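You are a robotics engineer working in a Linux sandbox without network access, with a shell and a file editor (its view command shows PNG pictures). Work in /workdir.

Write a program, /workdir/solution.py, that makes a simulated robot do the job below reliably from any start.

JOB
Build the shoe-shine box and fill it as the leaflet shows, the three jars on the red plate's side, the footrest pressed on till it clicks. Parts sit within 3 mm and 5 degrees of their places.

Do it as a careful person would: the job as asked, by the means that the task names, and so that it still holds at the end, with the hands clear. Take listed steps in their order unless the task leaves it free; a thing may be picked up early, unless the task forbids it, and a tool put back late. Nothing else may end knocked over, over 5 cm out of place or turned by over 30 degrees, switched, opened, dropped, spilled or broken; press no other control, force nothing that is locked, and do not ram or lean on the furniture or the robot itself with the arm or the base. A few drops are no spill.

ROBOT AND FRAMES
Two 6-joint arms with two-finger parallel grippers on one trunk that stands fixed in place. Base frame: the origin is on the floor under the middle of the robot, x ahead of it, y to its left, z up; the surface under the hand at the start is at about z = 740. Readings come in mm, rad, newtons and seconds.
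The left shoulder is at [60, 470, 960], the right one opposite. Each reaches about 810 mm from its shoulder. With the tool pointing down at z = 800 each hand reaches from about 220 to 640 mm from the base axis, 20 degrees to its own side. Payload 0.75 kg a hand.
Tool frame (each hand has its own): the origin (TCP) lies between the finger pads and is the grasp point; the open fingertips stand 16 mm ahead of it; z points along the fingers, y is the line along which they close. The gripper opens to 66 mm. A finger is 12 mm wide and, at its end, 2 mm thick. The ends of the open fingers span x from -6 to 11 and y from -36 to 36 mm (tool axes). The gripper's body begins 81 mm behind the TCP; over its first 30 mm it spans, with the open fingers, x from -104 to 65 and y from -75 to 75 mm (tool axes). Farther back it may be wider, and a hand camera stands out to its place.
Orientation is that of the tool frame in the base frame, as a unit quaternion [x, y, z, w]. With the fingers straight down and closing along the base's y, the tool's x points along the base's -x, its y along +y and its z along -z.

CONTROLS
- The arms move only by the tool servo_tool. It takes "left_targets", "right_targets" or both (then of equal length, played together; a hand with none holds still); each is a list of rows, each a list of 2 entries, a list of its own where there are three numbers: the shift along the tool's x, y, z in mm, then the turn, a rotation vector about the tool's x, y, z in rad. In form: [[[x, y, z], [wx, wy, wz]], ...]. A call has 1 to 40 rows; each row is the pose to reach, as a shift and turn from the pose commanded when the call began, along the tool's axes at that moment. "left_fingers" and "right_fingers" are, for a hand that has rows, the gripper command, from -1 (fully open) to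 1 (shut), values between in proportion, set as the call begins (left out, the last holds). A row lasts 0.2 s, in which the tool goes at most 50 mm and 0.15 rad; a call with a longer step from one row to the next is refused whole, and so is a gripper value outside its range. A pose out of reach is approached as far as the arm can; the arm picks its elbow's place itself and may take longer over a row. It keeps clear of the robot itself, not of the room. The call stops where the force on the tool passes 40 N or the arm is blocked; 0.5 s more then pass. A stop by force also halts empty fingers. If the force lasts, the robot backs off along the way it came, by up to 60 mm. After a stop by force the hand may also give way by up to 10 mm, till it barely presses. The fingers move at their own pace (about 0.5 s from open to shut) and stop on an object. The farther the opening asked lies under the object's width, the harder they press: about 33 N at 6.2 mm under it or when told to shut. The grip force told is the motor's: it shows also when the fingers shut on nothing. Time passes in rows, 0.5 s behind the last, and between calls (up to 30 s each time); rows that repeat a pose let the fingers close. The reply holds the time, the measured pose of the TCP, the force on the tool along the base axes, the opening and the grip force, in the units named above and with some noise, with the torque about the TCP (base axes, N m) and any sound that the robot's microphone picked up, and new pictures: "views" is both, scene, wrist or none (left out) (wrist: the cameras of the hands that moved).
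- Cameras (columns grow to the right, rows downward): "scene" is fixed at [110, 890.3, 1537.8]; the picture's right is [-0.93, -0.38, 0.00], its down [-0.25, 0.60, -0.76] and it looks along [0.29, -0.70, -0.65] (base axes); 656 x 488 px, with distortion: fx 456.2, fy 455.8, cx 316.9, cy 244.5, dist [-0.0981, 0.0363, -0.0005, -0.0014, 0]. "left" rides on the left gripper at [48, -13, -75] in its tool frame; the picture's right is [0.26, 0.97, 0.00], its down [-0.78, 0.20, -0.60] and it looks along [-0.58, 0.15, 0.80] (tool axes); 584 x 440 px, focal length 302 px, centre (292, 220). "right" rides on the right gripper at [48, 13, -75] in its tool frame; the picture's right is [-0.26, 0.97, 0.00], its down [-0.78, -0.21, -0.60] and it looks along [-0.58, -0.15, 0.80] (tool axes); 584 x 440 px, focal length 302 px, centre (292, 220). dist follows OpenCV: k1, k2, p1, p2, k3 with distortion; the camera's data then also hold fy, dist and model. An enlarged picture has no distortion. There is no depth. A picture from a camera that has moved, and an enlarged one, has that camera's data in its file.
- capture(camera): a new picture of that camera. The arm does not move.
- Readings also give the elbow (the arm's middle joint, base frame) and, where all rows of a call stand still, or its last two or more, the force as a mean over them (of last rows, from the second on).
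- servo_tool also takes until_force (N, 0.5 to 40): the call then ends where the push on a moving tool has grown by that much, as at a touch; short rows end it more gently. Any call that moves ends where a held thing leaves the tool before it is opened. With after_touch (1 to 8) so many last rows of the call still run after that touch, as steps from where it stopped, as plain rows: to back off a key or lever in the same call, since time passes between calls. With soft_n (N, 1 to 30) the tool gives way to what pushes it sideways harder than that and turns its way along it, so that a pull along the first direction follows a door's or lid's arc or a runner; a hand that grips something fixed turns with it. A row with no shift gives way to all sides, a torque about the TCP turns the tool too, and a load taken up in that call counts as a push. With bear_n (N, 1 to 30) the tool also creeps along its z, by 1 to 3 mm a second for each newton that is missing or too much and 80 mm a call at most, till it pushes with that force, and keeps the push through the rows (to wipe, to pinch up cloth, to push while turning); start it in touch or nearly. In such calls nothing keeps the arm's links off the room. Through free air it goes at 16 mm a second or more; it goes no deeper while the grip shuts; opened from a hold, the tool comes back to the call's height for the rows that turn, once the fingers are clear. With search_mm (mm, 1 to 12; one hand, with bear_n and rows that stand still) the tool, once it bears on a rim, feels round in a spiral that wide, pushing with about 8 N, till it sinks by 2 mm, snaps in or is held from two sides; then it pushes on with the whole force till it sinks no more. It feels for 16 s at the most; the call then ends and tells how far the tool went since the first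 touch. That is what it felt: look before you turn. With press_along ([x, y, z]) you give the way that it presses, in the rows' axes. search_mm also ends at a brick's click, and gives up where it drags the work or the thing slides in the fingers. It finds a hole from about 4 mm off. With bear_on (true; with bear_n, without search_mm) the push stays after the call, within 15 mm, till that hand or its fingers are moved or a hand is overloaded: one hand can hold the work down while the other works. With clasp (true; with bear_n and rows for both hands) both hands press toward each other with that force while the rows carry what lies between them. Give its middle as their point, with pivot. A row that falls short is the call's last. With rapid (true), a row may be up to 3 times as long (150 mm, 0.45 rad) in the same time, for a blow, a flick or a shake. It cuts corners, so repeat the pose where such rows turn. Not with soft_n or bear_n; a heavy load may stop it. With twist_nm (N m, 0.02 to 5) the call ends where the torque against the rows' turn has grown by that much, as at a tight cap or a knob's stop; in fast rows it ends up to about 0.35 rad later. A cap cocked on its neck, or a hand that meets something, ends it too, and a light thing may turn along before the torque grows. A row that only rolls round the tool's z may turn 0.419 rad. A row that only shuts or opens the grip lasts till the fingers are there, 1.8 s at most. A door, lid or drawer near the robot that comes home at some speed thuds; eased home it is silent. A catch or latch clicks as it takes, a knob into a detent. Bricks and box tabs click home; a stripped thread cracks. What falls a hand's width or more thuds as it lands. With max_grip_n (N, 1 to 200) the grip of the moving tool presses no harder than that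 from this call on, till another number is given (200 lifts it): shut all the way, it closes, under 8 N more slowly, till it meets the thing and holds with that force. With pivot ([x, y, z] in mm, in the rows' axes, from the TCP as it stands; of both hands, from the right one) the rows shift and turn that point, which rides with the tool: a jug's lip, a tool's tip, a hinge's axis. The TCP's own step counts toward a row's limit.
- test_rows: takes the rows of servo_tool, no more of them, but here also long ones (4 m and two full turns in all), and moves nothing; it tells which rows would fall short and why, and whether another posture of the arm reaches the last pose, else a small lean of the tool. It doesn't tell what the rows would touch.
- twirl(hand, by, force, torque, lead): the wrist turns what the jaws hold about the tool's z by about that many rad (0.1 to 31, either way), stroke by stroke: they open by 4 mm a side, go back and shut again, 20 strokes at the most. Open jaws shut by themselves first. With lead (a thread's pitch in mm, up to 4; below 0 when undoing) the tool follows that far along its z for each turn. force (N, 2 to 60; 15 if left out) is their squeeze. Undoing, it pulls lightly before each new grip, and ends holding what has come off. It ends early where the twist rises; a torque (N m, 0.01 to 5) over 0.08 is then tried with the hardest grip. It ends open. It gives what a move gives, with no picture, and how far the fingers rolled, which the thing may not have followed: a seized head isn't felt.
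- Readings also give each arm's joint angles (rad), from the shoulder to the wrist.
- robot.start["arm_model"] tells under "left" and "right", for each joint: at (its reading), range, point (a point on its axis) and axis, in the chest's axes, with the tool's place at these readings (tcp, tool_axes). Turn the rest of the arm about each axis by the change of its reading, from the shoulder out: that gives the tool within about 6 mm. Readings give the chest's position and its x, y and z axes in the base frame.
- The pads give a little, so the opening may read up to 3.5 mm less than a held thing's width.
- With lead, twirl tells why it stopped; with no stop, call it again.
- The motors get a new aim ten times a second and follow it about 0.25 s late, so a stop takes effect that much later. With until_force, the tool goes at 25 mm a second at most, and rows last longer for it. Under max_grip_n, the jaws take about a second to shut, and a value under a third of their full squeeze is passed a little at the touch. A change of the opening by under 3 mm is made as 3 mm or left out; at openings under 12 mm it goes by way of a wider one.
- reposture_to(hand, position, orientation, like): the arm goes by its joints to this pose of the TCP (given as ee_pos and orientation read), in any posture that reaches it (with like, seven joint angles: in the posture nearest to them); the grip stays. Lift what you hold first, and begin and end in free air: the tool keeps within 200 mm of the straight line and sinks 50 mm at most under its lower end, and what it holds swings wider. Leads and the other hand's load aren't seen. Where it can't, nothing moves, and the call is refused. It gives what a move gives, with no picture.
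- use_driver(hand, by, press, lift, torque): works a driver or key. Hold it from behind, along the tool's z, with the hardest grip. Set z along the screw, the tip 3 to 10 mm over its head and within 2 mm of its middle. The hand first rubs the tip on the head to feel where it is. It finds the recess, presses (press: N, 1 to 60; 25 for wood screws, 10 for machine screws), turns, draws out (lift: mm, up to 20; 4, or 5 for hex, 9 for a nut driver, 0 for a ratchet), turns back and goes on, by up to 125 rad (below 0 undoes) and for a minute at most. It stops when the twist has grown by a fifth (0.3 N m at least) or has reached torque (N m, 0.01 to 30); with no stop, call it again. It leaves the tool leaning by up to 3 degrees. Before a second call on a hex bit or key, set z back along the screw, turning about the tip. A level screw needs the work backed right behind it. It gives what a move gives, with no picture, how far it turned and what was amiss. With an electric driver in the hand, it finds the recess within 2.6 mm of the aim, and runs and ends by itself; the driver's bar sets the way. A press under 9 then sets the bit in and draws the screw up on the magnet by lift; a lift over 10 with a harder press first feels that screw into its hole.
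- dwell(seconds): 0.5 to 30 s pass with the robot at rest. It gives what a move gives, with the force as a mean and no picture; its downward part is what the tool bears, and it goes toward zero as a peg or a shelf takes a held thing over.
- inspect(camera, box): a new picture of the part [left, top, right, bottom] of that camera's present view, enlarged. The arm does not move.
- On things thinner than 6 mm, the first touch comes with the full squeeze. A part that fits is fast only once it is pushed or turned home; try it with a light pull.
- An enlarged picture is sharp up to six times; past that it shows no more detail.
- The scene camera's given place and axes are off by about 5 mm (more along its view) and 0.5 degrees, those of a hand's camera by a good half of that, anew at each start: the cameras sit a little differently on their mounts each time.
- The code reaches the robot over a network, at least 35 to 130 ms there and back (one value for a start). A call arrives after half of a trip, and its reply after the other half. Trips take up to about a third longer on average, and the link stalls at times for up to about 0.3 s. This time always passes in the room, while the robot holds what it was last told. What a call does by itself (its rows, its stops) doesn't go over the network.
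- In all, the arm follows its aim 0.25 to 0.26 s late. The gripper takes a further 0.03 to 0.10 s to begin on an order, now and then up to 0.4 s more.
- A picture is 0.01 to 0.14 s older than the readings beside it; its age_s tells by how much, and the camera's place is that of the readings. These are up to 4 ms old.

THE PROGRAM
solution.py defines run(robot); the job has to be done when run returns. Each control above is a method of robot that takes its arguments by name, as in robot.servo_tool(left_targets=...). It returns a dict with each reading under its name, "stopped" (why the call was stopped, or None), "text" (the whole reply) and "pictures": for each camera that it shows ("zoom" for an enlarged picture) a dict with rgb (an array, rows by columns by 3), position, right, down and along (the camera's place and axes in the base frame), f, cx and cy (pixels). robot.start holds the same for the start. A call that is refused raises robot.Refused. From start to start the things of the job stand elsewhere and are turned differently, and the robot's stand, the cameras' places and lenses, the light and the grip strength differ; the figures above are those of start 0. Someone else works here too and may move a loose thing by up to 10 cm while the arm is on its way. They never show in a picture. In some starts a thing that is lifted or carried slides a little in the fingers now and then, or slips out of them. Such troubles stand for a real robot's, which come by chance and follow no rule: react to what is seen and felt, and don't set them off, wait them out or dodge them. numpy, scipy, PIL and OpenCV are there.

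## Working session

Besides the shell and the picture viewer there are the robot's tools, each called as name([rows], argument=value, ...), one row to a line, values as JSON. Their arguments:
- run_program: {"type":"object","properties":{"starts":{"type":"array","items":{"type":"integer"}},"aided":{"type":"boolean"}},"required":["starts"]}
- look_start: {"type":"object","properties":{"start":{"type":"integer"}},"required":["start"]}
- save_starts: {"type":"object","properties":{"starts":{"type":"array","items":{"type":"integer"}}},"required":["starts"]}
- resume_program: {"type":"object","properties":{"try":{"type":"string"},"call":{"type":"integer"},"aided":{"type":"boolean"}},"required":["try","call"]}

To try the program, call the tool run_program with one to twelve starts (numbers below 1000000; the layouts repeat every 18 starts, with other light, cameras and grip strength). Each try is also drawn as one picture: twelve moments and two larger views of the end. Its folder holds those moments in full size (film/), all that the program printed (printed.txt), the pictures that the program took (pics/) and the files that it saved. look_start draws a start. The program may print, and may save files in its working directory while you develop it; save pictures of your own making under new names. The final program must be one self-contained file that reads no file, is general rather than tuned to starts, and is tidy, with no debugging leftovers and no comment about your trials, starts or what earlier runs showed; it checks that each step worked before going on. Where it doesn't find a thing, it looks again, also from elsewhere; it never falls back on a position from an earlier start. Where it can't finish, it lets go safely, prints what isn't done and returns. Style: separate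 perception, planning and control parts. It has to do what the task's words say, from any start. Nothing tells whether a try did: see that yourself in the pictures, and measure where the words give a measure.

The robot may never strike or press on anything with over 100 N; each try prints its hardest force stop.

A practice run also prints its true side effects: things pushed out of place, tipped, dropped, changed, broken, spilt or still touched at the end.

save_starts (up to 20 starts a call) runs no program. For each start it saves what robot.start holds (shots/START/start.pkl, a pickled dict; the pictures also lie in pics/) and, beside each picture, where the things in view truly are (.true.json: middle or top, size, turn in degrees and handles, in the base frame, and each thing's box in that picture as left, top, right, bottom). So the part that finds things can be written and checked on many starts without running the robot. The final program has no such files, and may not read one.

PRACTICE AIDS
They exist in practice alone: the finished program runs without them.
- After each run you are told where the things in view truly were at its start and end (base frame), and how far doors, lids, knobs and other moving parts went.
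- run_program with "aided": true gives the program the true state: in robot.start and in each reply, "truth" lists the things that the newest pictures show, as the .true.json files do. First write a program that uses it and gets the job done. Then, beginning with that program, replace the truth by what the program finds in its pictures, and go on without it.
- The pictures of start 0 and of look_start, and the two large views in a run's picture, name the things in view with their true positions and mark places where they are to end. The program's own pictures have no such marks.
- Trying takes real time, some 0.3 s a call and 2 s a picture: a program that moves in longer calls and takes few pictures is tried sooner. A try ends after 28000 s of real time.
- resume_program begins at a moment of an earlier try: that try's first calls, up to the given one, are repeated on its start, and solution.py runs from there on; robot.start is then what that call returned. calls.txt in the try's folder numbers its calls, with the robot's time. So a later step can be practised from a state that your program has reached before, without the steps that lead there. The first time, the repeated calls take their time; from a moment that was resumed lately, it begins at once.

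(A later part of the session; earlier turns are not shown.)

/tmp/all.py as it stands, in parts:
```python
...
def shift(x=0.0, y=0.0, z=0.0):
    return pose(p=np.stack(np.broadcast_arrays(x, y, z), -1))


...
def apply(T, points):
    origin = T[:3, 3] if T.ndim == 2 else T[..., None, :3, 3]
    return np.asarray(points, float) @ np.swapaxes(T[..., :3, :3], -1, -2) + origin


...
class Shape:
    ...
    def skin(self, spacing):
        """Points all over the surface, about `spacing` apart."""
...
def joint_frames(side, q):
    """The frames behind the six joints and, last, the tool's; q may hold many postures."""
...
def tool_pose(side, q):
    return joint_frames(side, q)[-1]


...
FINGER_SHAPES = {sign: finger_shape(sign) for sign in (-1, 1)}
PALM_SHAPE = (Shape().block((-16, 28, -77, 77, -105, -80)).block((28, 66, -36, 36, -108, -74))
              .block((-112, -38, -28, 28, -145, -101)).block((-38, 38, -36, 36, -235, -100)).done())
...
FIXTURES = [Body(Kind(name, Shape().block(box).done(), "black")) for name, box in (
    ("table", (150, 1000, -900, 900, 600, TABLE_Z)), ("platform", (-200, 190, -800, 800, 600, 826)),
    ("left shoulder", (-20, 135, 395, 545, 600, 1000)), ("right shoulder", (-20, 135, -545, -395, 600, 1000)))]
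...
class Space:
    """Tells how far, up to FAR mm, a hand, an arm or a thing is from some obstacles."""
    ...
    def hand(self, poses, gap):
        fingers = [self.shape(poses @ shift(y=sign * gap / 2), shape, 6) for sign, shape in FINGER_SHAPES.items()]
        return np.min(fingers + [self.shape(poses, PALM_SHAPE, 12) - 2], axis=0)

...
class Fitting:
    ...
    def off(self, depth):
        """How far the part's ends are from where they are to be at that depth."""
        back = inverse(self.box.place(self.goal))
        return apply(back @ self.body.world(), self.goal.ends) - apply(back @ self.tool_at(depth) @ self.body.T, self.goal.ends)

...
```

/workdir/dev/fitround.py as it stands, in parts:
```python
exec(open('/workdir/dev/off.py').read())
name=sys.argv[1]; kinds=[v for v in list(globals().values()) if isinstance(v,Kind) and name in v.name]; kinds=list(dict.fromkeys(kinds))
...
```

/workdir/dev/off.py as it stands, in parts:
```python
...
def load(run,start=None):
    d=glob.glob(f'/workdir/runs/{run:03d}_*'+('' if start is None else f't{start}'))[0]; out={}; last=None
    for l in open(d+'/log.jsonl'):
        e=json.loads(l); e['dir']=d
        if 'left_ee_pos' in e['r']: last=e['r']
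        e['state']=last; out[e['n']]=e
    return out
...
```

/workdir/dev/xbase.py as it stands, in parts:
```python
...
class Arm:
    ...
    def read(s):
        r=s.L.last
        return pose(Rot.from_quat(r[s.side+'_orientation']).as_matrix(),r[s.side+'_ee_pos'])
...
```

```bash
cd /workdir && cat src/k_*.py
```

```text
# ======================================================================================
# Control: going, looking, taking and handing over
# ======================================================================================

SURVEY = {
    "left": ((400, 100, 1020, -25, -10), (400, 130, 950, -40, 15), (300, 100, 1020, -25, -10), (400, 100, 960, 0, -25),
             (500, 220, 1020, -75, -10), (350, 340, 1020, -25, -25), (400, 520, 1020, -25, -25),
             (400, 520, 960, 0, -25), (550, 400, 960, 75, -25), (400, 340, 1020, 0, -25), (330, 200, 980, 5, 30)),
    "right": ((350, -80, 1020, 0, -10), (400, -60, 950, 40, 15), (300, -80, 1020, 25, -10), (500, -130, 980, 75, 5),
              (350, -260, 1020, 25, -10), (300, -260, 1020, -10, -10), (450, -320, 1020, 0, -25),
              (550, -320, 1020, 75, -10), (600, -440, 960, 75, -10), (570, -500, 960, 40, -5),
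              (350, -440, 960, 25, -25)),
}


class Watch:
    """The free hand's camera, kept on a thing that the other hand brings to its `mates`."""

    def __init__(self, mover, holder, mates, points, last):
        self.mover, self.holder, self.body, self.points = mover, holder, holder.held, points
        lookout = Lookout(mover.planner, holder, mates, points, last)
        self.arm, self.subjects, self.postures = lookout.arm, lookout.subjects, iter(lookout)
        self.arm.grip(FULL_GAP)

    def _shows_it(self):
        focus = np.r_[self.points, apply(self.body.world(), self.body.shape.spots)]
        return self.body in self.mover.look(self.arm, self.subjects, focus)[1]

    def look_anew(self, times=1):
        """Looks from further viewpoints, until so many have shown the thing."""
        for posture in itertools.islice(self.postures, times + 3):
            times -= self.mover.try_go(self.arm, posture) and self._shows_it()
            if not times:
                return True
        return self.body in self.mover.look(self.holder, self.subjects)[1]

    def look(self):
        """Looks again after a move that may have knocked the thing; tells whether it was seen."""
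        held = self.holder.held is self.body
        self.mover.belief.loosen(self.body, swivel(self.body) if held else wobble(self.body, 1.0))
        return self._shows_it() or self.look_anew()


class Mover:
    """Moves the arms about the scene and keeps the scene up to date with their cameras."""

    def __init__(self, robot):
        self.rig = Rig(robot)
        self.belief, self.arms = self.rig.belief, self.rig.arms
        self.scene = Scene(self.belief)
        self.planner = Planner(self.rig, self.scene)

    def try_go(self, arm, posture):
        for margin in (14.0, 7.0):
            path = self.planner.route(arm, posture, margin)
            if path is not None:
                return arm.follow(path)
        return False

    def go(self, arm, T, alone=True):
        """Takes the tool to a pose, moving the other arm out of the way if need be."""
        other, posture = self.rig.other(arm), arm.tool.readings_for(T)
        ways = np.linspace(arm.q, posture, 12)
        if alone and other.held is None and Space(other.bodies, ()).arm(arm, ways).min() < 20:
            self.park(other)
        if not (self.try_go(arm, posture) or self.try_go(arm, posture)):
            raise Setback(f"the {arm.side} arm finds no way")

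    def park(self, arm):
        posture = joints_for(arm.side, pose(FINGERS_DOWN, (330, -HANDED[arm.side] * 450, 1030)))
        if norm(arm.q - posture) > 0.1:
            self.try_go(arm, posture)

    def slack(self, body):
        """The covariance of a move that a body may have made since it was last seen."""
        if body is self.scene.floor:
            return leeway(5, 5, 0.1, 0.05, 0.05, 2)
        if body.parent is self.scene.floor:
            return wobble(body, 4)
        if body.parent is not None:
            return swivel(body, 3) + leeway(4, 0.7, 4, 1.5, 0, 1.5, at=inverse(body.T))
        return level_doubt(body.T, 6, 0.5, 0.5, 6)

    def look(self, arm, bodies, focus=None):
        """Takes a picture, enlarged round the points `focus` if given, and fits the bodies to it.

        Gives the picture and those of the bodies that it showed.
        """
        picture = self.rig.picture(arm, None if focus is None else View(arm.camera, []).frame(focus))
        return picture, [body for body in bodies if self.scene.see(body, picture, slack=self.slack(body))]

    def shoot(self, arm, postures):
        """Pictures from those of some postures that the arm gets to, each with its joint readings."""
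        if len(postures):
            self.park(self.rig.other(arm))
            arm.grip(FULL_GAP)
        return [(arm.q, self.rig.picture(arm)) for posture in postures if self.try_go(arm, posture)]

    def fit_floor(self, arm, shots, anew):
        """Takes in the floor as it shows in some shots; gives the share of its edges that fit."""
        fitting = expected = 0
        for n, (q, picture) in enumerate(shots):
            arm.tool.note(q, self.belief)
            if anew and n == 0:
                self.scene.locate_floor(picture)
            match = self.scene.see(self.scene.floor, picture, 0.5)
            fitting += match.support * match.count if match else 0
            expected += match.count if match else len(Edges(picture, self.scene.floor, self.scene.things, self.scene.floor))
        return fitting / (expected + 40)

    def calibrate(self, arm, shots, floor_known=True):
        """Learns an arm's errors from the floor in its shots, and gives their pictures to keep.

        One false match would mislead all later ones, so it begins with different shots till they agree.
        """
        now, before, best = arm.q, self.belief.save(), (0.25, self.belief.save())
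        for anew, first in itertools.product((False, True)[not floor_known:], range(min(len(shots), 4))):
            self.belief.restore(before)
            agreement = self.fit_floor(arm, shots[first:] + shots[:first], anew)
            say('calibrate', arm.side, anew, first, '%.2f' % agreement)
            if agreement > best[0] + 0.1 * (anew and floor_known):
                best = agreement, self.belief.save()
            if agreement > 0.6:
                break
        self.belief.restore(best[1])
        for q, picture in shots:
            arm.tool.note(q, self.belief)
            self.scene.see(self.scene.floor, picture, 0.55)
            picture.keep(self.belief)
        arm.tool.note(now, self.belief)
        return [picture for _, picture in shots]

    def survey_shots(self, arm):
        return self.shoot(arm, [joints_for(arm.side, pose(tool_turn(heading * RAD, lean * RAD), place))
                                for *place, heading, lean in SURVEY[arm.side]])

    def survey(self):
        """Finds the arms' errors and all the things on the table."""
        pictures = []
        for arm in self.arms:
            shots = self.survey_shots(arm)
            arm.camera.grey = table_tint([picture for _, picture in shots])
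            for _, picture in shots:
                picture.relight(arm.camera.grey)
            for (_, picture), finger in itertools.product(shots[:2], arm.fingers.values()):
                self.scene.see(finger, picture)
            pictures += self.calibrate(arm, shots, floor_known=bool(pictures))
        self.scene.find_missing(KIT, pictures)
        for picture in pictures:
            self.belief.remove(picture.camera)
        return pictures

    def pictures_round(self, place):
        """Pictures of the table round a place, from different sides."""
        return [picture for arm in self.arms if arm.held is None
                for picture in self.calibrate(arm, self.shoot(arm, self.planner.overviews(arm, place)))]

    def search(self, place):
        """Looks for what is missing, first round a place and then all over the table."""
        pictures = self.pictures_round(place)
        self.scene.review(pictures)
        self.scene.find_missing(NEEDED, pictures, (place[:2] - 170, place[:2] + 170), fallen=True)
        if self.scene.missing(NEEDED):
            pictures += [picture for arm in self.arms if arm.held is None for picture in self.calibrate(arm, self.survey_shots(arm))]
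            self.scene.find_missing(NEEDED, pictures, fallen=True)
        for picture in pictures:
            self.belief.remove(picture.camera)
        return pictures

    def find_plate(self):
        """Looks at the floor's near side, and turns its frame so that the red plate is at -y."""
        floor = self.scene.floor
        if floor.world()[0, 1] < 0:
            self.belief.turn(floor, pose(rot_z(np.pi)))
        side = np.array([(x, -98, z) for x in np.linspace(-35, 35, 15) for z in (-5, -8, -11)])
        for arm, back in itertools.product(self.arms, (60, 30)):
            spot = apply(floor.world(), (0, -98, 0)) + (-back, -40 * HANDED[arm.side], 150)
            try:
                self.go(arm, pose(tool_turn(20 * RAD * HANDED[arm.side], 15 * RAD), spot))
            except Setback:
                continue
            self.look(arm, [floor])
            points = apply(floor.world(), side)
            picture, _ = self.look(arm, [], points)
            points = points[picture.shows(points, self.scene.things, floor)]
            if len(points) > 10:
                tints = picture.tint(picture.sample(picture.project(points[None])[0]))
                red, tan = (colour_share(colour, tints).mean() for colour in ("red", "tan"))
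                if abs(red - tan) > 0.3:
                    self.belief.turn(floor, pose(rot_z(np.pi * (tan > red))))
                    return
        raise Setback("the red plate cannot be made out")

    def reaches(self, arm, T):
        posture = arm.tool.readings_for(T)
        return joint_room(posture) > 0 and Space(self.planner.standing()).arm(arm, posture[None])[0] > 8

    def close_in(self, arm, body, grasp):
        """Brings the open fingers round a thing, looking at it again and again on the way."""
        arm.grip(grasp.opening)
        for back in (2.2 * BACK_OFF, BACK_OFF):
            stop = body.world() @ grasp.T @ shift(z=-back)
            if back > BACK_OFF and not self.reaches(arm, stop):
                continue
            self.go(arm, stop)
            picture, seen = self.look(arm, [body])
            if not seen and (back == BACK_OFF or in_sight(body, picture, self.scene.things)[1] > 0.3):
                raise Lost(body)
            if seen and norm((inverse(stop) @ body.world() @ grasp.T)[:2, 3]) > 12:
                raise Setback(f"the {body.kind.name} has moved")
        if len(body.kind.alike) > 1 and not self.scene.check_turn(body, picture):
            raise Setback(f"the {body.kind.name} is turned otherwise")
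        arm.glide(body.world() @ grasp.T @ shift(z=-BACK_OFF / 2))
        arm.glide(body.world() @ grasp.T, step=5)
        self.look(arm, [body])
        for _ in range(3):
            if norm((inverse(arm.tool.T) @ body.world() @ grasp.T)[:3, 3]) > 1.5:
                arm.glide(body.world() @ grasp.T)

    def take(self, arm, body, grasp):
        """Takes hold of a thing, which may be in the other hand."""
        self.close_in(arm, body, grasp)
        arm.grip(0)
        if abs(arm.gap - grasp.width + 1.5) > 5:
            self.withdraw(arm, grasp.opening)
            raise Lost(body)
        arm.hold_gap = arm.gap
        self.belief.attach(body, arm.tool)
        self.belief.loosen(body, leeway(0.7, 1.5, 0.7, 1.5, 1.5, 2.5, at=grasp.T))
        arm.held = body
        if body.kind.round:
            self.belief.turn(body, pose(rot_z(np.arctan2(-body.T[1, 0], body.T[1, 1]))))

    def check_hold(self, arm):
        """Looks how the thing sits in the hand."""
        if arm.held not in self.look(arm, [arm.held, self.scene.floor])[1]:
            self.belief.loosen(arm.held, swivel(arm.held, 2))

    def pick(self, arm, body, grasp):
        self.park(self.rig.other(arm))
        self.take(arm, body, grasp)
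        arm.glide(shift(z=40) @ arm.tool.T, free=False)
        self.check_hold(arm)

    def withdraw(self, arm, opening):
        arm.grip(min(opening, FULL_GAP))
        arm.glide(arm.tool.T @ shift(z=-BACK_OFF), free=False)

    def let_go(self, arm, support):
        """Leaves the held thing on its support (None: the table) and draws the hand back."""
        body, arm.held = arm.held, None
        arm.relax()
        self.belief.attach(body, support)
        if body.kind.round:
            body.put(righted(body))
        self.belief.loosen(body, leeway(0.7, 0.7, 0.5, 1, 1, 1))
        self.withdraw(arm, arm.gap + 14)

    def set_down(self, arm, place, rise):
        """Lowers the held thing until it rests at a pose given in the floor's frame."""
        body, floor = arm.held, self.scene.floor

        def tool_at(height):
            return shift(z=height) @ floor.world() @ place @ inverse(body.T)

        self.go(arm, tool_at(rise + 12))
        self.check_hold(arm)
        watch = Watch(self, arm, [floor], apply(floor.world() @ place, [body.shape.middle]), tool_at(0))
        watch.look_anew(2)
        arm.glide(tool_at(rise + 6), tool_at(7), step=5, free=False)
        watch.look()
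        for _ in range(4):
            if norm((arm.tool.T - tool_at(0))[:2, 3]) > 0.7:
                arm.glide(tool_at(4), step=3, free=False)
        for depth in (2, 5, 8):
            arm.glide(tool_at(-depth), step=3, free=False)
            if (arm.tool.T - tool_at(-depth))[2, 3] > 2:
                break
        watch.look()
        corners = np.vstack(body.shape.corners)
        if apply(body.world(), corners)[:, 2].min() > apply(floor.world() @ place, corners)[:, 2].min() + 4:
            raise Setback(f"the {body.kind.name} does not go down")
        return watch

    def hand_over(self, giver, grasp, meeting):
        body = giver.held
        self.go(giver, meeting)
        self.check_hold(giver)
        self.take(self.rig.other(giver), body, grasp)
        giver.held = None
        self.withdraw(giver, giver.gap + 14)
        self.check_hold(self.rig.other(giver))

    def move_aside(self, body, offset):
        """Takes a thing and sets it down again a little way off."""
        places, grasps = np.array([body.world(), shift(*offset) @ body.world()]), grasps_of(body.kind)
        space = Space(self.planner.standing(body))
        cost, arm, turn, k = min(((costs.min(), arm, *np.unravel_index(costs.argmin(), costs.shape)) for arm in self.arms
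                                  for costs in [stop_costs(arm, places[:, None] @ pose(rot_z(body.kind.same)), grasps, 30, space).sum(0)
                                                + [g.cost for g in grasps]]), key=lambda option: option[0])
        if cost == np.inf:
            raise Setback(f"the {body.kind.name} cannot be moved aside")
        self.pick(arm, body, Grasp(pose(rot_z(body.kind.same[turn])) @ grasps[k].T, grasps[k].width))
        self.set_down(arm, inverse(self.scene.floor.world()) @ places[1], 20)
        self.let_go(arm, None)

    def drag_floor(self, offset):
        """Draws the bare floor along with the shut fingertips in its two near holes."""
        floor, hooks = self.scene.floor, {}
        for arm in self.arms:
            hook = self.planner.hook(arm)
            arm.grip(FULL_GAP / 2)
            self.go(arm, shift(z=40) @ floor.world() @ hook, alone=False)
            self.look(arm, [floor])
            arm.grip(0)
            arm.glide(shift(z=12) @ floor.world() @ hook)
            for _ in range(5):
                arm.glide(floor.world() @ hook, step=3, free=False)
                if (arm.tool.T - floor.world() @ hook)[2, 3] < 3:
                    break
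                arm.glide(shift(z=10) @ floor.world() @ hook, free=False)
            hooks[arm] = floor.world() @ hook
        length, way = norm(offset), unit(offset)
        for _ in range(int(length / 3) + 10):
            gone = min((arm.tool.T - hooks[arm])[:2, 3] @ way for arm in self.arms)
            say('drag', [(arm.tool.T - hooks[arm])[:3, 3] for arm in self.arms], [a.force for a in self.arms])
            if gone > length + 1:
                break
            for arm in self.arms:
                arm.strive(shift(*way * min(gone + 6, length + 5)) @ hooks[arm])
        for arm in self.arms:
            arm.relax()
        self.belief.loosen(floor, leeway(3, 3, 0.1, 0.05, 0.05, 1.5))
        floor.put(shift(*np.mean([(arm.tool.T - hooks[arm])[:2, 3] for arm in self.arms], axis=0) - 2 * way) @ floor.T)
        for arm in self.arms:
            arm.glide(shift(z=70) @ arm.tool.T, free=False)
            arm.grip(FULL_GAP)
            if not self.look(arm, [floor])[1]:
                raise Lost(floor)
```

```bash
cd /workdir && cat dev/rec.py dev/x5.py dev/x6.py dev/x8.py dev/build.sh dev/ck.txt; cat dev/x9.py; cat runs/027_start0/log.jsonl | python3 -c "
import sys,json
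for l in list(sys.stdin)[:12]:
    d=json.loads(l); print({k:(v if not isinstance(v,(list,dict,str)) else str(v)[:40]) for k,v in d.items() if k in ('name','wall','cpu','n','control')})"
```

```text
# ---- dev only: records calls and pictures, checkpoints
import json, time, pickle, os, sys, traceback
np.set_printoptions(suppress=True, linewidth=200, precision=2)
REC = None
class Recorder:
    def __init__(s, robot, first=0):
        global REC; REC = s
        s.r = robot; s.n = first; s.f = open('log.jsonl', 'w'); s.start = robot.start; s.Refused = robot.Refused; s.t = robot.start.get('t', 0)
        s.rec('start', {}, robot.start)
    def rec(s, name, kw, r):
        d = {k: v for k, v in r.items() if k not in ('pictures', 'arm_model')}; s.t = r.get('t', s.t)
        if name != 'start':
          for c, p in r.get('pictures', {}).items():
            cv2.imwrite(f'p{s.n:04d}_{c}.png', p['rgb'][:, :, ::-1], [cv2.IMWRITE_PNG_COMPRESSION, 1])
        d['pics'] = {c: {k: v for k, v in p.items() if k != 'rgb'} for c, p in r.get('pictures', {}).items()}
        s.f.write(json.dumps(dict(n=s.n, wall=time.time(), cpu=time.process_time(), call=name, kw=kw, r=d), default=lambda o: o.tolist()) + '\n'); s.f.flush()
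        if r.get('stopped') or any('out of reach' in k or 'sound' in k or 'heard' in k for k in r):
            say('  !', name, r.get('stopped'), {k: str(v)[:90] for k, v in r.items() if 'out of reach' in k or 'sound' in k or 'heard' in k})
    def __getattr__(s, name):
        if name.startswith('__'): raise AttributeError(name)
        def f(**kw):
            try: r = getattr(s.r, name)(**kw)
            except s.Refused as e: say('  ! refused', name, str(e)[:200]); raise
            s.n += 1; s.rec(name, kw, r); return r
        return f
def say(*a):
    with open('say.txt', 'a') as f: print('[%d]' % REC.n, *a, file=f)
def _named():
    d = {id(v): k for k, v in globals().items() if isinstance(v, (type, Kind, Shape))}
    for k, v in list(globals().items()):
        if isinstance(v, Kind): d[id(v.shape)] = k + '.shape'
    for g in (-1, 1): d[id(FINGER[g])] = 'FINGER[%d]' % g; d[id(FINGER[g].shape)] = 'FINGER[%d].shape' % g
    d[id(REC)] = 'REC'
    return d
def dump(obj, name):
    d = _named()
    class P(pickle.Pickler):
        def persistent_id(s, o): return d.get(id(o))
    with open(name, 'wb') as f: P(f).dump(obj)
def undump(name):
    class U(pickle.Unpickler):
        def persistent_load(s, k): return eval(k, globals())
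    return U(open(name, 'rb')).load()
def checkpoint(obj, what=''):
    dump(obj, 'ck%04d.pkl' % REC.n); say('CHECKPOINT', what, 't=%.0f' % REC.t)
_see = Scene.see
def _logged_see(self, body, picture, least=0.45, slack=None):
    if not isinstance(picture.camera.parent, type(None)):
        with open('cases.pkl', 'ab') as f: pickle.dump(dict(n=REC.n, kind=body.kind.name, me=self.things.index(body) if body in self.things else -1, cam=picture.camera.world(), grey=picture.grey, doubt=self.belief.doubt(body, picture.camera), slack=slack, held=body.parent is not None and body.parent is not self.floor, things=[(b.kind.name, b.world(), b.parent is self.floor) for b in self.things], screens=[(_named()[id(b.kind)], b.world()) for b in picture.screens]), f)
    T0 = body.world().copy(); sd = np.sqrt(np.diag(self.belief.doubt(body, picture.camera))); got = []
    _M = Match.__init__
    def spy(m, *a, **k): _M(m, *a, **k); got.append(m)
    Match.__init__ = spy
    try: m = _see(self, body, picture, least, slack)
    finally: Match.__init__ = _M
    g = m or max(got, key=lambda g: g.support); d = untwist(inverse(T0) @ g.T)
    if hasattr(g,"fits") and g.count:
        with open('see.txt', 'a') as f: print('[%d]' % REC.n, body.kind.name, 'NO' if not m else 'OK' if m is got[0] else 'MOVED', '/'.join('%.2f' % g.support for g in got), 'n %d s %.1f' % (g.count, g.strain), d[:3].round(1), (d[3:] / RAD).round(1), 'sd', sd[:3].round(1), (sd[3:] / RAD).round(1), file=f)
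        with open('edges.pkl', 'ab') as f: pickle.dump((REC.n, body.kind.name, m is not None, np.vstack([np.c_[e.pixels, e.along] for e in g.edges]).astype(np.float32), g.fits.astype(np.float32)), f)
    return m
Scene.see = _logged_see

def resume(robot,ck):
    Recorder(robot,int(ck[-8:-4])); M=undump('/workdir/runs/'+ck)
    for a in M.arms: a.__dict__.setdefault('hold_gap',0)
    return M
def loop(M,last,room=False):
  try:
    if room: M.make_room(); checkpoint(M,'room')
    for step in M.box.steps[:last]:
        while todo:=[g for g in step if g.body is None]:
            M.persist(lambda: M.advance(todo),lambda: any(g.body for g in todo),12)
            g=M.transfer.goal; checkpoint(M,g.kind.name+str((untwist(inverse(g.T)@g.body.T)/spread(1,1,1,1,1,1)).round(1))+' cpu %.0f'%time.process_time())
    print('through')
  except Exception as e:
    checkpoint(M,'FAIL '+repr(e)); print(''.join(traceback.format_exc().splitlines(True)[-7:]))

def run(robot):
    if isinstance(robot,globals().get('Mock',int)): M=resume(robot,'scenes/%s_ck0000.pkl'%sys.argv[1])
    else:
        M=Builder(Recorder(robot)); M.survey(); say('missing',{k.name:n for k,n in M.scene.missing(KIT).items()})
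    M.find_plate(); checkpoint(M,'surveyed'); loop(M,int(os.environ.get('LAST',9)),True)

def run(robot):
    loop(resume(robot,open('/workdir/dev/ck.txt').read().split()[0]),int(open('/workdir/dev/ck.txt').read().split()[1]))
#!/bin/bash
# build.sh [dev files...]: solution.py = src/*.py + the dev files
cd /workdir; cat src/*.py "$@" > solution.py; python3 -m py_compile solution.py
020_start23/ck0365.pkl 8

def run(robot):
    R=Recorder(robot); rig=Rig(R); rng=np.random.default_rng(1); out=[]; sp=Space([],FIXTURES[:1])
    for arm in rig.arms: arm.take_over()
    for k in range(3): rig.picture(rig.arms[0]); rig.picture(rig.arms[0],[200,150,346,260]); rig.arms[0].follow([rig.arms[0].q+0.01])
    for arm in rig.arms:
        o=rig.other(arm); o.follow([joints_for(o.side,pose(FINGERS_DOWN,(430,-HANDED[o.side]*600,1030)))]); arm.follow([joints_for(arm.side,pose(FINGERS_DOWN,(380,-HANDED[arm.side]*150,950)))]); n=0
        while n<(150 if arm.side=='left' else 450):
            T=pose(rot_exp(np.r_[rng.normal(size=2)*.4,0])@rot_z(rng.uniform(-3.1,3.1))@FINGERS_DOWN,(rng.uniform(230,350),HANDED[arm.side]*rng.uniform(-480,150),rng.uniform(755,930)))
            q=joints_for(arm.side,T)
            if joint_room(q)<0.02 or sp.hand(T[None],66)[0]<0: continue
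            way=np.linspace(arm.q,q,5)[1:]; n+=1
            try: r=robot.test_rows(**{arm.side+'_targets':[untwist(inverse(arm.command)@U).reshape(2,3).tolist() for U in tool_pose(arm.side,way)]})
            except robot.Refused as e: print(e); continue
            out.append((arm.side,q,r['text']))
    pickle.dump(out,open('guard.pkl','wb'))
{'n': 0, 'wall': 1798564956.4997144, 'cpu': 0.49893342}
{'n': 1, 'wall': 1798564957.213949, 'cpu': 0.50375654}
{'n': 2, 'wall': 1798564957.824915, 'cpu': 0.50769784}
{'n': 3, 'wall': 1798564958.4377913, 'cpu': 0.5453694}
{'n': 4, 'wall': 1798564959.049457, 'cpu': 0.58622863}
{'n': 5, 'wall': 1798564959.9070275, 'cpu': 0.59713195}
{'n': 6, 'wall': 1798564960.4174368, 'cpu': 0.63132773}
{'n': 7, 'wall': 1798564960.872252, 'cpu': 0.66955135}
{'n': 8, 'wall': 1798564961.7719147, 'cpu': 0.6796524}
{'n': 9, 'wall': 1798564962.3622615, 'cpu': 0.71819122}
{'n': 10, 'wall': 1798564962.7860892, 'cpu': 0.75861199}
{'n': 11, 'wall': 1798564963.5371768, 'cpu': 0.76871201}
```

```bash
cd /workdir && cat dev/off.py dev/show.py dev/mock.py; ls runs | tail -30; df -h /workdir | tail -1; free -m
```

```text
# offline helpers on top of the real code
import glob,json,pickle,sys,time
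exec(compile(''.join(open(f).read() for f in sorted(glob.glob('/workdir/src/*.py'))),'/tmp/all.py','exec'))
open('/tmp/all.py','w').write(''.join(open(f).read() for f in sorted(glob.glob('/workdir/src/*.py'))))
np.set_printoptions(suppress=True,linewidth=200,precision=2)
def load(run,start=None):
    d=glob.glob(f'/workdir/runs/{run:03d}_*'+('' if start is None else f't{start}'))[0]; out={}; last=None
    for l in open(d+'/log.jsonl'):
        e=json.loads(l); e['dir']=d
        if 'left_ee_pos' in e['r']: last=e['r']
        e['state']=last; out[e['n']]=e
    return out
def data(e):
    cam=list(e['r']['pics'])[0]; p=dict(e['r']['pics'][cam]); p['rgb']=cv2.imread(f"{e['dir']}/p{e['n']:04d}_{cam}.png")[:,:,::-1]; return p
def draw(pic,bodies,blockers,k=1,text='',gain=1.3):
    im=(255*(pic.smooth.clip(0,255)/255.)**(1/gain)).astype(np.uint8)[:,:,::-1].copy()
    if k!=1: im=cv2.resize(im,None,fx=k,fy=k,interpolation=cv2.INTER_CUBIC)
    for b in bodies:
        E=Edges(pic,b,b.world(),blockers)
        if not len(E): continue
        o,c=E.nearest(2)
        for u,t,a,w in zip(E.pixels,E.along,o,c):
            p,q=[tuple((((u+s*1.2*t+.5)*k-.5)*16).round().astype(int)) for s in(-1,1)]
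            cv2.line(im,p,q,(0,255,255) if abs(a)<1 and w>.3 else (255,0,255),1,cv2.LINE_8,4)
    cv2.putText(im,text,(3,14),0,0.5,(255,255,255)); return im
def sheet(ims,cols=3,name='a'):
    h=max(i.shape[0] for i in ims); w=max(i.shape[1] for i in ims); W=np.zeros((h*((len(ims)+cols-1)//cols),w*cols,3),np.uint8)
    for k,i in enumerate(ims): W[h*(k//cols):h*(k//cols)+i.shape[0],w*(k%cols):w*(k%cols)+i.shape[1]]=i
    cv2.imwrite(f'/workdir/dev/v/{name}.png',W)
def truth(start):
    seen={}
    for c in ['scene','left','right']:
        for t in json.load(open(f'/workdir/shots/{start%18}/pics/000_{c}.true.json'))['things']: seen[(t['name'],tuple(t['centre']))]=t
    return list(seen.values())
class Fake:
    Refused=Exception
    def __init__(s,r): s.start=r
exec(open('/workdir/dev/rec.py').read().split('def checkpoint')[0])
def cases(pattern,kinds=None):
    for d in sorted(glob.glob('/workdir/runs/'+pattern)):
        if not os.path.exists(d+'/cases.pkl'): continue
        f=open(d+'/cases.pkl','rb'); L={}
        for l in open(d+'/log.jsonl'):
            if '"pics": {"' in l: e=json.loads(l); e['dir']=d; L[e['n']]=e
        while 1:
            try: c=pickle.load(f)
            except EOFError: break
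            if c['n'] in L and c['me']>=0 and (kinds is None or any(k in c['kind'] for k in kinds)): c['e']=L[c['n']]; c['id']='%s:%d'%(d.split('start')[-1],c['n']); c['zoom']=c['e']['call']=='inspect'; yield c
def setup(c):
    K={v.name:v for v in globals().values() if isinstance(v,Kind)}; cam=Camera(c['cam'],None); cam.grey=c['grey']
    pic=Picture(data(c['e']),cam,[Body(eval(k),T) for k,T in c['screens']]); pic.grey=c['grey']; things=[Body(K[k],T) for k,T,_ in c['things']]
    for b,t in zip(things,c['things']):
        if t[2]: b.attach(things[0])
    return pic,things[c['me']],things
def crop(pic,m,k=330,text='',marks=True):
    px=np.vstack([e.pixels for e in m.edges]); c=(px.min(0)+px.max(0))/2; s=k/(np.ptp(px,axis=0).max()*1.25+10); A=np.array([[s,0,k/2-s*c[0]],[0,s,k/2-s*c[1]]])
    im=cv2.warpAffine((255*(pic.smooth.clip(0,255)/255.)**.65).astype(np.uint8)[:,:,::-1],A,(k,k),flags=cv2.INTER_CUBIC)
    for u,t,w in zip(px,np.vstack([e.along for e in m.edges]),m.fits if marks else []):
        p,q=[tuple(((A@np.r_[u+g*1.5/s*t,1])*16).round().astype(int)) for g in(-1,1)]; cv2.line(im,p,q,(0,255,255) if w>.3 else (255,0,255),1,cv2.LINE_8,4)
    cv2.putText(im,text,(3,14),0,.45,(255,255,255)); return im
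# show.py scale cols RUN:START:n[r][@x,y,w]...   (pictures with the fitted edges) -> dev/v/a.png ; later args may give n only
import sys,glob,pickle,cv2,numpy as np
k,cols=float(sys.argv[1]),int(sys.argv[2]); ims=[]
for a in sys.argv[3:]:
    if ':' in a:
        run,start,a=a.split(':'); d=glob.glob(f'/workdir/runs/{int(run):03d}_*t{start}')+glob.glob(f'/workdir/runs/{int(run):03d}_*t{start}_*'); d=d[0]; E=[]
        try:
            f=open(d+'/edges.pkl','rb')
            while 1: E.append(pickle.load(f))
        except (EOFError,FileNotFoundError): pass
    a,_,only=a.partition('='); a,_,box=a.partition('@'); n=int(a.rstrip('r'))
    while not glob.glob(f'{d}/p{n:04d}_*.png'): n-=1
    f=glob.glob(f'{d}/p{n:04d}_*.png')[0]; im=cv2.imread(f); o=np.zeros(2); mine=[e for e in E if e[0]==n and only in e[1]]
    if only and mine and not box:
        p=mine[-1][3][:,:2]; c=(p.min(0)+p.max(0))/2; box='%d,%d,%d'%(*c,max(np.ptp(p,axis=0)*[1.3,1.75])+20)
    if box:
        x,y,w=map(int,box.split(',')); h=w*440//584; o=np.array([x-w//2,y-h//2]); im=cv2.warpAffine(im,np.float32([[1,0,-o[0]],[0,1,-o[1]]]),(w,h))
    s=k*584/im.shape[1]; im=(255*(cv2.resize(im,None,fx=s,fy=s,interpolation=cv2.INTER_AREA if s<1 else cv2.INTER_CUBIC)/255.)**.65).astype(np.uint8)
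    for m,name,ok,e,fit in mine if not a.endswith('r') else []:
        for (u,v,tx,ty),w in zip(e,fit):
            p,q=[tuple((((np.array([u,v])-o+g*1.5/s*np.array([tx,ty])+.5)*s-.5)*16).round().astype(int)) for g in(-1,1)]
            cv2.line(im,p,q,((0,255,255) if ok else (255,255,0)) if w>.3 else (255,0,255),1,cv2.LINE_8,4)
    cv2.putText(im,d.split('start')[-1]+' '+f.split('/')[-1][1:-4],(3,14),0,.5,(255,255,255)); ims.append(im)
h=max(i.shape[0] for i in ims); w=max(i.shape[1] for i in ims); W=np.zeros((h*((len(ims)+cols-1)//cols),w*cols,3),np.uint8)
for j,i in enumerate(ims): W[h*(j//cols):h*(j//cols)+i.shape[0],w*(j%cols):w*(j%cols)+i.shape[1]]=i
cv2.imwrite('/workdir/dev/v/a.png',W)


# ---- dev only: a kinematic stand-in for the robot; seeing always succeeds
class Mock:
    class Refused(Exception): pass
    def __init__(s): s.start = {'t': 0}; s.t = 0; s.M = None
    def bind(s, M):
        s.M = M; s.q = {a.side: a.q.copy() for a in M.arms}; s.gap = {a.side: a.gap for a in M.arms}
        s.C = {a.side: None if a.command is None else a.command.copy() for a in M.arms}
    def reply(s):
        r = dict(t=s.t, stopped=None, pictures={}, text='')
        for k in SIDES:
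            T = tool_pose(k, s.q[k]); r.update({k + '_ee_pos': T[:3, 3], k + '_orientation': Rotation.from_matrix(T[:3, :3]).as_quat(), k + '_joint angles': np.insert(s.q[k], 2, 0), k + '_finger_gap': s.gap[k], k + '_ft_force': [0, 0, 0]})
        return r
    def reposture_to(s, hand, position, orientation, like): s.C[hand] = pose(Rotation.from_quat(orientation).as_matrix(), position); return s.reply()
    def servo_tool(s, **kw):
        for a in s.M.arms:
            rows = kw.get(a.side + '_targets')
            if not rows: continue
            assert len(rows) <= 40; s.t += .5 + .2 * len(rows); last = np.eye(4)
            for r in rows:
                T = twist(np.ravel(r)); d = untwist(inverse(last) @ T); last = T
                assert norm(d[:3]) <= 50 and norm(d[3:]) <= .15, d
                aim = joints_for(a.side, s.C[a.side] @ T); s.q[a.side] = np.clip(s.q[a.side], aim - a.lag(aim, np.ones(6)), aim - a.lag(aim, -np.ones(6)))
                h = a.held
                if h is not None:
                    F = s.M.scene.floor.world(); W = a.tool.true_pose(s.q[a.side]) @ h.T; L = inverse(F) @ W; low = apply(W, np.vstack(h.shape.corners))[:, 2].min()
                    low -= F[2, 3] - (0 if (np.abs(L[:2, 3]) < (145, 98)).all() else 20)
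                    if getattr(s.M, 'transfer', None):
                        L = inverse(s.M.transfer.goal.T) @ L
                        if norm(L[:2, 3]) < 8 and not h.kind.round: low = L[2, 3]
                    if low < 0: s.q[a.side] = a.tool.readings_for(shift(z=-low) @ a.tool.true_pose(s.q[a.side]))
            s.C[a.side] = s.C[a.side] @ last
            f = kw.get(a.side + '_fingers')
            if f is not None:
                line = apply(a.tool.T, [(x, y, z) for y in np.arange(-33, 33.1, .5) for z in (0, 7, 14) for x in (-4, 3, 9)]); w = 0
                for b in s.M.scene.things:
                    ins = b.shape.distance(apply(inverse(b.world()), line)).reshape(-1, 9).min(1) < 0
                    if ins.any(): w = max(w, np.ptp(np.flatnonzero(ins)) * .5 - 1)
                s.gap[a.side] = max((1 - f) * 33, min(w, s.gap[a.side]))
        return s.reply()
    def dwell(s, **kw): return s.reply()
    def capture(s, camera, box=None):
        p = dict(rgb=np.full((440, 584, 3), 128, np.uint8), f=FOCAL, cx=292, cy=220); return dict(pictures={camera: p, 'zoom': p})
    inspect = capture
class _Seen: support, count, strain = .8, 100, 1.
Scene.check_turn = lambda *a: True
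def _mock_see(self, body, picture, least=.45, slack=None):
    e = Edges(picture, body, self.things, body)
    if len(e) < 10: return None
    self.belief.update(body, picture.camera, inverse(picture.camera.world()) @ body.world(), e.promise()); return _Seen
Scene.see = _mock_see
def _plate(self):
    if (self.scene.floor.world()[0, 1] < 0) != (sys.argv[1:] == ['12']): self.belief.turn(self.scene.floor, pose(rot_z(np.pi)))
Mover.find_plate = _plate
def _norecover(self, e): raise RuntimeError(str(e))
Builder.recover = _norecover
_undump = undump
def undump(name):
    o = _undump(name); MOCK.bind(o[0] if isinstance(o, tuple) else o); return o
cv2.imwrite = lambda *a: None
if __name__ == '__main__':
    MOCK = Mock(); os.makedirs('/tmp/mock%d' % os.getpid()); os.chdir('/tmp/mock%d' % os.getpid()); run(MOCK); print(open('say.txt').read()); os.system('rm -rf /tmp/mock_%s; mv /tmp/mock%d /tmp/mock_%s' % (''.join(sys.argv[1:]), os.getpid(), ''.join(sys.argv[1:])))
013_start107
013_start108
013_start109
013_start110
013_start111
014_start100
015_start114
015_start117
016_start114
017_start114
018_start114
019_start114
020_start22
020_start23
020_start25
020_start26
021_start23
022_start23
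023_start23
024_start23
025_start23
026_start20
026_start21
026_start23
026_start25
026_start26
026_start27
027_start0
scenes
sol026.py
/dev/vda        252G  9.2G   72G  12% /
               total        used        free      shared  buff/cache   available
Mem:            3984         292        3765          13         100        3692
Swap:              0           0           0
```

```bash
cd /workdir && cat > dev/gd.py <<'E'
exec(open('/workdir/dev/off.py').read())
D=pickle.load(open('/workdir/runs/027_start0/guard.pkl','rb'))
import collections,re
c=collections.Counter(re.sub(r'[-\d.]+','N',t) for s,q,t in D)
for k,v in c.most_common(8): print(v,k[:700]); print()
E
python3 dev/gd.py
```

```text
511 every row is in reach

50 right hand would fall short: row N (row N: joint N at its end (N is at the shoulder); short by N mm and N rad; another posture of the arm reaches the last pose)

12 left hand would fall short: row N (row N: joint N at its end (N is at the shoulder); short by N mm and N rad; another posture of the arm reaches the last pose)

10 right hand would fall short: row N (row N: the arm would meet the robot's body; short by N mm and N rad; no clear posture reaches the last pose from here; it does with the tool turned by [N, N, N] rad about the base axes)

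4 right hand would fall short: row N, N (row N: joint N at its end (N is at the shoulder); short by N mm and N rad; another posture of the arm reaches the last pose)

3 left hand would fall short: row N (row N: the arm would meet the robot's body; short by N mm and N rad; no clear posture reaches the last pose from here; it does with the tool turned by [N, N, N] rad about the base axes)

3 right hand would fall short: row N (row N: joint N at its end (N is at the shoulder); short by N mm and N rad; no clear posture reaches the last pose from here; it does with the tool turned by [N, N, N] rad about the base axes)

2 left hand would fall short: row N (row N: joint N at its end (N is at the shoulder); short by N mm and N rad; no clear posture reaches the last pose from here; it does with the tool turned by [N, N, N] rad about the base axes)
```

```bash
cd /workdir && cat >> dev/gd.py <<'E'
print('----')
sp=Space([],FIXTURES[1:]); sp.FAR=80
rows=[]
for s,q,t in D:
    T=tool_pose(s,q); fr=joint_frames(s,q)
    pal=np.vstack([apply(T,PALM_SHAPE.skin(10))]+[apply(T@shift(y=g*33),FINGER_SHAPES[g].skin(8)) for g in (-1,1)])
    low=pal[pal[:,2]<850]
    rows.append((s,q,t,T,sp.hand(T[None],66)[0],low[low[:,0].argmin()] if len(low) else np.zeros(3)+999))
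for s,q,t,T,r,p in rows:
    if 'body' in t: print('B',s,q.round(2),T[:3,3].round(),T[:3,2].round(2),'room %.0f'%r,p.round(),re.findall(r'short by [^;]*',t)[0])
print('ok, sorted by room')
for s,q,t,T,r,p in sorted([r for r in rows if 'every' in r[2]],key=lambda r:r[4])[:14]: print(s,q.round(2),T[:3,3].round(),T[:3,2].round(2),'room %.0f'%r,p.round())
print('joint ends')
for s,q,t,T,r,p in [r for r in rows if 'its end' in r[2]][:25]: print(s,q.round(2),re.findall(r'joint \d',t),re.findall(r'short by [^;]*',t)[0])
E
python3 dev/gd.py | sed -n '/----/,$p'
```

```text
----
B left [ 1.39  0.82  1.67 -0.97  1.44  2.08] [287. 139. 792.] [ 0.73  0.52 -0.44] room -30 [108.  -3. 850.] short by 9.0 mm and 0.087 rad
B left [ 1.32  0.75  1.34 -0.28  0.94 -2.16] [235. -37. 796.] [ 0.25 -0.07 -0.97] room -3 [167. -75. 844.] short by 14.0 mm and 0.977 rad
B left [ 1.31  0.65  1.66 -0.57  0.84  2.36] [256.  41. 778.] [ 0.41  0.04 -0.91] room -14 [144.  26. 845.] short by 9.0 mm and 0.017 rad
B right [ 1.23  0.7   1.74 -0.68  1.41 -1.18] [ 290. -194.  798.] [ 0.43 -0.66 -0.61] room -33 [ 129. -108.  830.] short by 16.0 mm and 0.384 rad
B right [ 1.27  0.64  1.62 -0.27  0.52 -0.76] [245.  30. 789.] [ 0.23  0.31 -0.92] room -11 [158. -27. 840.] short by 12.0 mm and 0.087 rad
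B right [ 1.09  0.59  1.83 -0.14  1.09 -2.91] [ 242. -177.  765.] [-0.05 -0.37 -0.93] room -9 [ 174. -117.  831.] short by 10.0 mm and 0.89 rad
B right [ 1.19  0.22  2.55 -1.23  0.73  0.71] [ 269. -288.  807.] [ 0.61 -0.17 -0.78] room -8 [ 143. -302.  846.] short by 23.0 mm and 0.192 rad
B right [ 0.47  0.23  2.59 -0.88  0.5  -1.66] [ 289. -438.  769.] [ 0.16 -0.34 -0.93] room 1 [ 159. -412.  846.] short by 4.0 mm and 0.035 rad
B right [ 1.54  1.01  1.12 -0.93  1.62 -2.05] [235.  -7. 816.] [ 0.79 -0.39 -0.48] room -42 [ 50. -20. 823.] short by 6.0 mm and 0.105 rad
B right [ 1.05  0.3   2.36 -0.68  0.76  0.21] [ 265. -289.  786.] [ 0.31 -0.33 -0.89] room -3 [ 161. -279.  842.] short by 11.0 mm and 0.07 rad
B right [ 1.4   0.88  1.2  -0.52  1.04  1.19] [238.  55. 780.] [ 0.44  0.   -0.9 ] room -19 [124.  56. 845.] short by 28.0 mm and 0.052 rad
B right [ 1.36  0.74  1.34 -0.4   1.15 -0.71] [235.   0. 809.] [ 0.34 -0.13 -0.93] room -8 [152. -11. 845.] short by 16.0 mm and 0.14 rad
B right [ 1.31  0.7   1.5  -0.47  0.65  2.54] [254.  44. 793.] [ 0.35  0.25 -0.9 ] room -12 [152.   0. 838.] short by 15.0 mm and 0.052 rad
B right [0.53 0.14 2.64 1.05 0.38 1.13] [ 234. -293.  782.] [-0.02  0.36 -0.93] room -10 [ 172. -340.  830.] short by 4.0 mm and 0.017 rad
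ok, sorted by room
right [ 1.35  0.9   1.29 -0.81  0.83  1.51] [288.  61. 764.] [ 0.58  0.13 -0.81] room -19 [165.  59. 809.]
right [ 0.1  -0.76  2.67  0.03  0.93 -2.91] [ 237. -448.  928.] [ 0.29  0.05 -0.95] room -11 [999. 999. 999.]
left [ 0.9   0.16  2.65 -1.19  0.49  2.84] [273. 345. 786.] [ 0.42  0.18 -0.89] room -10 [164. 304. 848.]
right [ 1.23  0.51  2.04 -1.1   0.53  2.18] [286. -99. 774.] [ 0.52  0.12 -0.85] room -9 [172. -75. 835.]
left [ 1.35  0.82  1.59 -1.3   0.85  1.86] [316.  -6. 774.] [ 0.77 -0.13 -0.62] room -6 [150.   1. 847.]
left [ 0.97  0.31  2.32 -0.39  0.97  0.89] [236. 326. 793.] [ 0.04  0.49 -0.87] room -5 [158. 282. 850.]
right [0.8  0.29 2.27 0.24 0.75 2.52] [ 231. -247.  784.] [-0.22  0.   -0.98] room -5 [ 182. -241.  850.]
left [ 1.26  0.82  1.29 -0.41  1.36  2.23] [276.  54. 791.] [ 0.28  0.39 -0.88] room -2 [182.  -0. 845.]
right [ 0.32 -0.41  2.55  0.31  0.91  2.67] [ 245. -357.  905.] [ 0.03  0.27 -0.96] room -2 [999. 999. 999.]
left [ 0.41  0.15  2.68 -0.31  0.22  2.07] [263. 395. 763.] [ 0.12  0.02 -0.99] room -1 [172. 383. 838.]
right [-0.6   0.48  2.41  0.73  1.01 -0.32] [ 264. -474.  774.] [-0.07  0.74 -0.67] room -1 [ 191. -552.  816.]
right [ 0.71 -0.02  2.67 -0.68  0.88  0.63] [ 235. -447.  827.] [ 0.14 -0.52 -0.84] room 0 [ 171. -390.  849.]
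right [ 1.31  0.72  1.32 -0.3   1.24  0.54] [241. -14. 820.] [ 0.24 -0.19 -0.95] room 0 [175.  19. 849.]
right [0.06 0.31 2.46 0.72 1.03 0.49] [ 230. -346.  806.] [-0.44  0.54 -0.72] room 1 [ 192. -364.  820.]
joint ends
left [ 1.08  0.43  2.37 -1.35  0.76 -1.11] ['joint 6'] short by 18.0 mm and 1.693 rad
left [ 0.92  0.64  1.66  0.13  0.92 -2.68] ['joint 6'] short by 6.0 mm and 0.576 rad
left [ 0.66 -0.13  2.3   0.04  0.9  -2.63] ['joint 6'] short by 5.0 mm and 0.576 rad
left [ 0.58  0.07  2.17 -0.49  1.19 -2.79] ['joint 6'] short by 5.0 mm and 0.471 rad
left [ 1.47  0.41  1.81 -1.43  0.68 -0.66] ['joint 6'] short by 22.0 mm and 1.082 rad
left [ 1.1   0.51  1.62  0.16  0.85 -2.61] ['joint 6'] short by 7.0 mm and 0.576 rad
left [ 1.27  0.12  2.36 -2.18  0.43 -1.66] ['joint 6'] short by 15.0 mm and 0.942 rad
left [ 1.55  0.22  2.52 -1.16  1.28 -1.01] ['joint 6'] short by 7.0 mm and 1.763 rad
left [ 0.52  0.1   1.99 -0.35  1.42 -2.71] ['joint 6'] short by 6.0 mm and 0.576 rad
left [ 0.93  0.05  2.27 -0.75  0.69 -2.59] ['joint 6'] short by 5.0 mm and 0.454 rad
left [ 1.2   0.37  1.89 -0.64  0.3  -1.66] ['joint 6'] short by 10.0 mm and 0.611 rad
left [ 0.65  0.58  2.05 -0.6   1.31 -2.61] ['joint 6'] short by 11.0 mm and 0.82 rad
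left [ 0.86  0.52  1.8   0.59  0.48 -2.81] ['joint 6'] short by 2.0 mm and 0.349 rad
left [ 1.29 -0.01  2.26 -0.73  0.86 -2.59] ['joint 6'] short by 10.0 mm and 1.274 rad
left [ 0.87  0.13  1.87  0.12  1.24 -2.42] ['joint 6'] short by 5.0 mm and 0.838 rad
left [ 0.72  0.07  2.52 -0.78  0.58 -2.36] ['joint 6'] short by 10.0 mm and 0.733 rad
right [ 1.35  0.24  2.11 -0.99  0.57 -1.6 ] ['joint 6'] short by 14.0 mm and 0.89 rad
right [ 0.56 -0.19  2.62 -0.61  0.9  -2.86] ['joint 6'] short by 6.0 mm and 0.349 rad
right [-0.05 -0.4   2.63  0.9   0.75  2.56] ['joint 6'] short by 6.0 mm and 0.454 rad
right [ 0.92  0.28  1.79 -0.38  1.31 -2.92] ['joint 6'] short by 3.0 mm and 0.297 rad
right [ 0.86  0.26  2.34 -0.75  0.91 -2.67] ['joint 6'] short by 8.0 mm and 0.593 rad
right [ 0.95  0.23  2.36 -0.49  1.   -2.88] ['joint 6'] short by 6.0 mm and 0.384 rad
right [ 0.9   0.28  2.05 -0.42  1.18 -2.35] ['joint 6'] short by 8.0 mm and 0.96 rad
right [ 1.04  0.84  0.77  0.2   1.71 -2.91] ['joint 6'] short by 5.0 mm and 0.314 rad
right [ 1.28  0.63  1.34  0.02  0.48 -2.4 ] ['joint 6'] short by 9.0 mm and 0.506 rad
```

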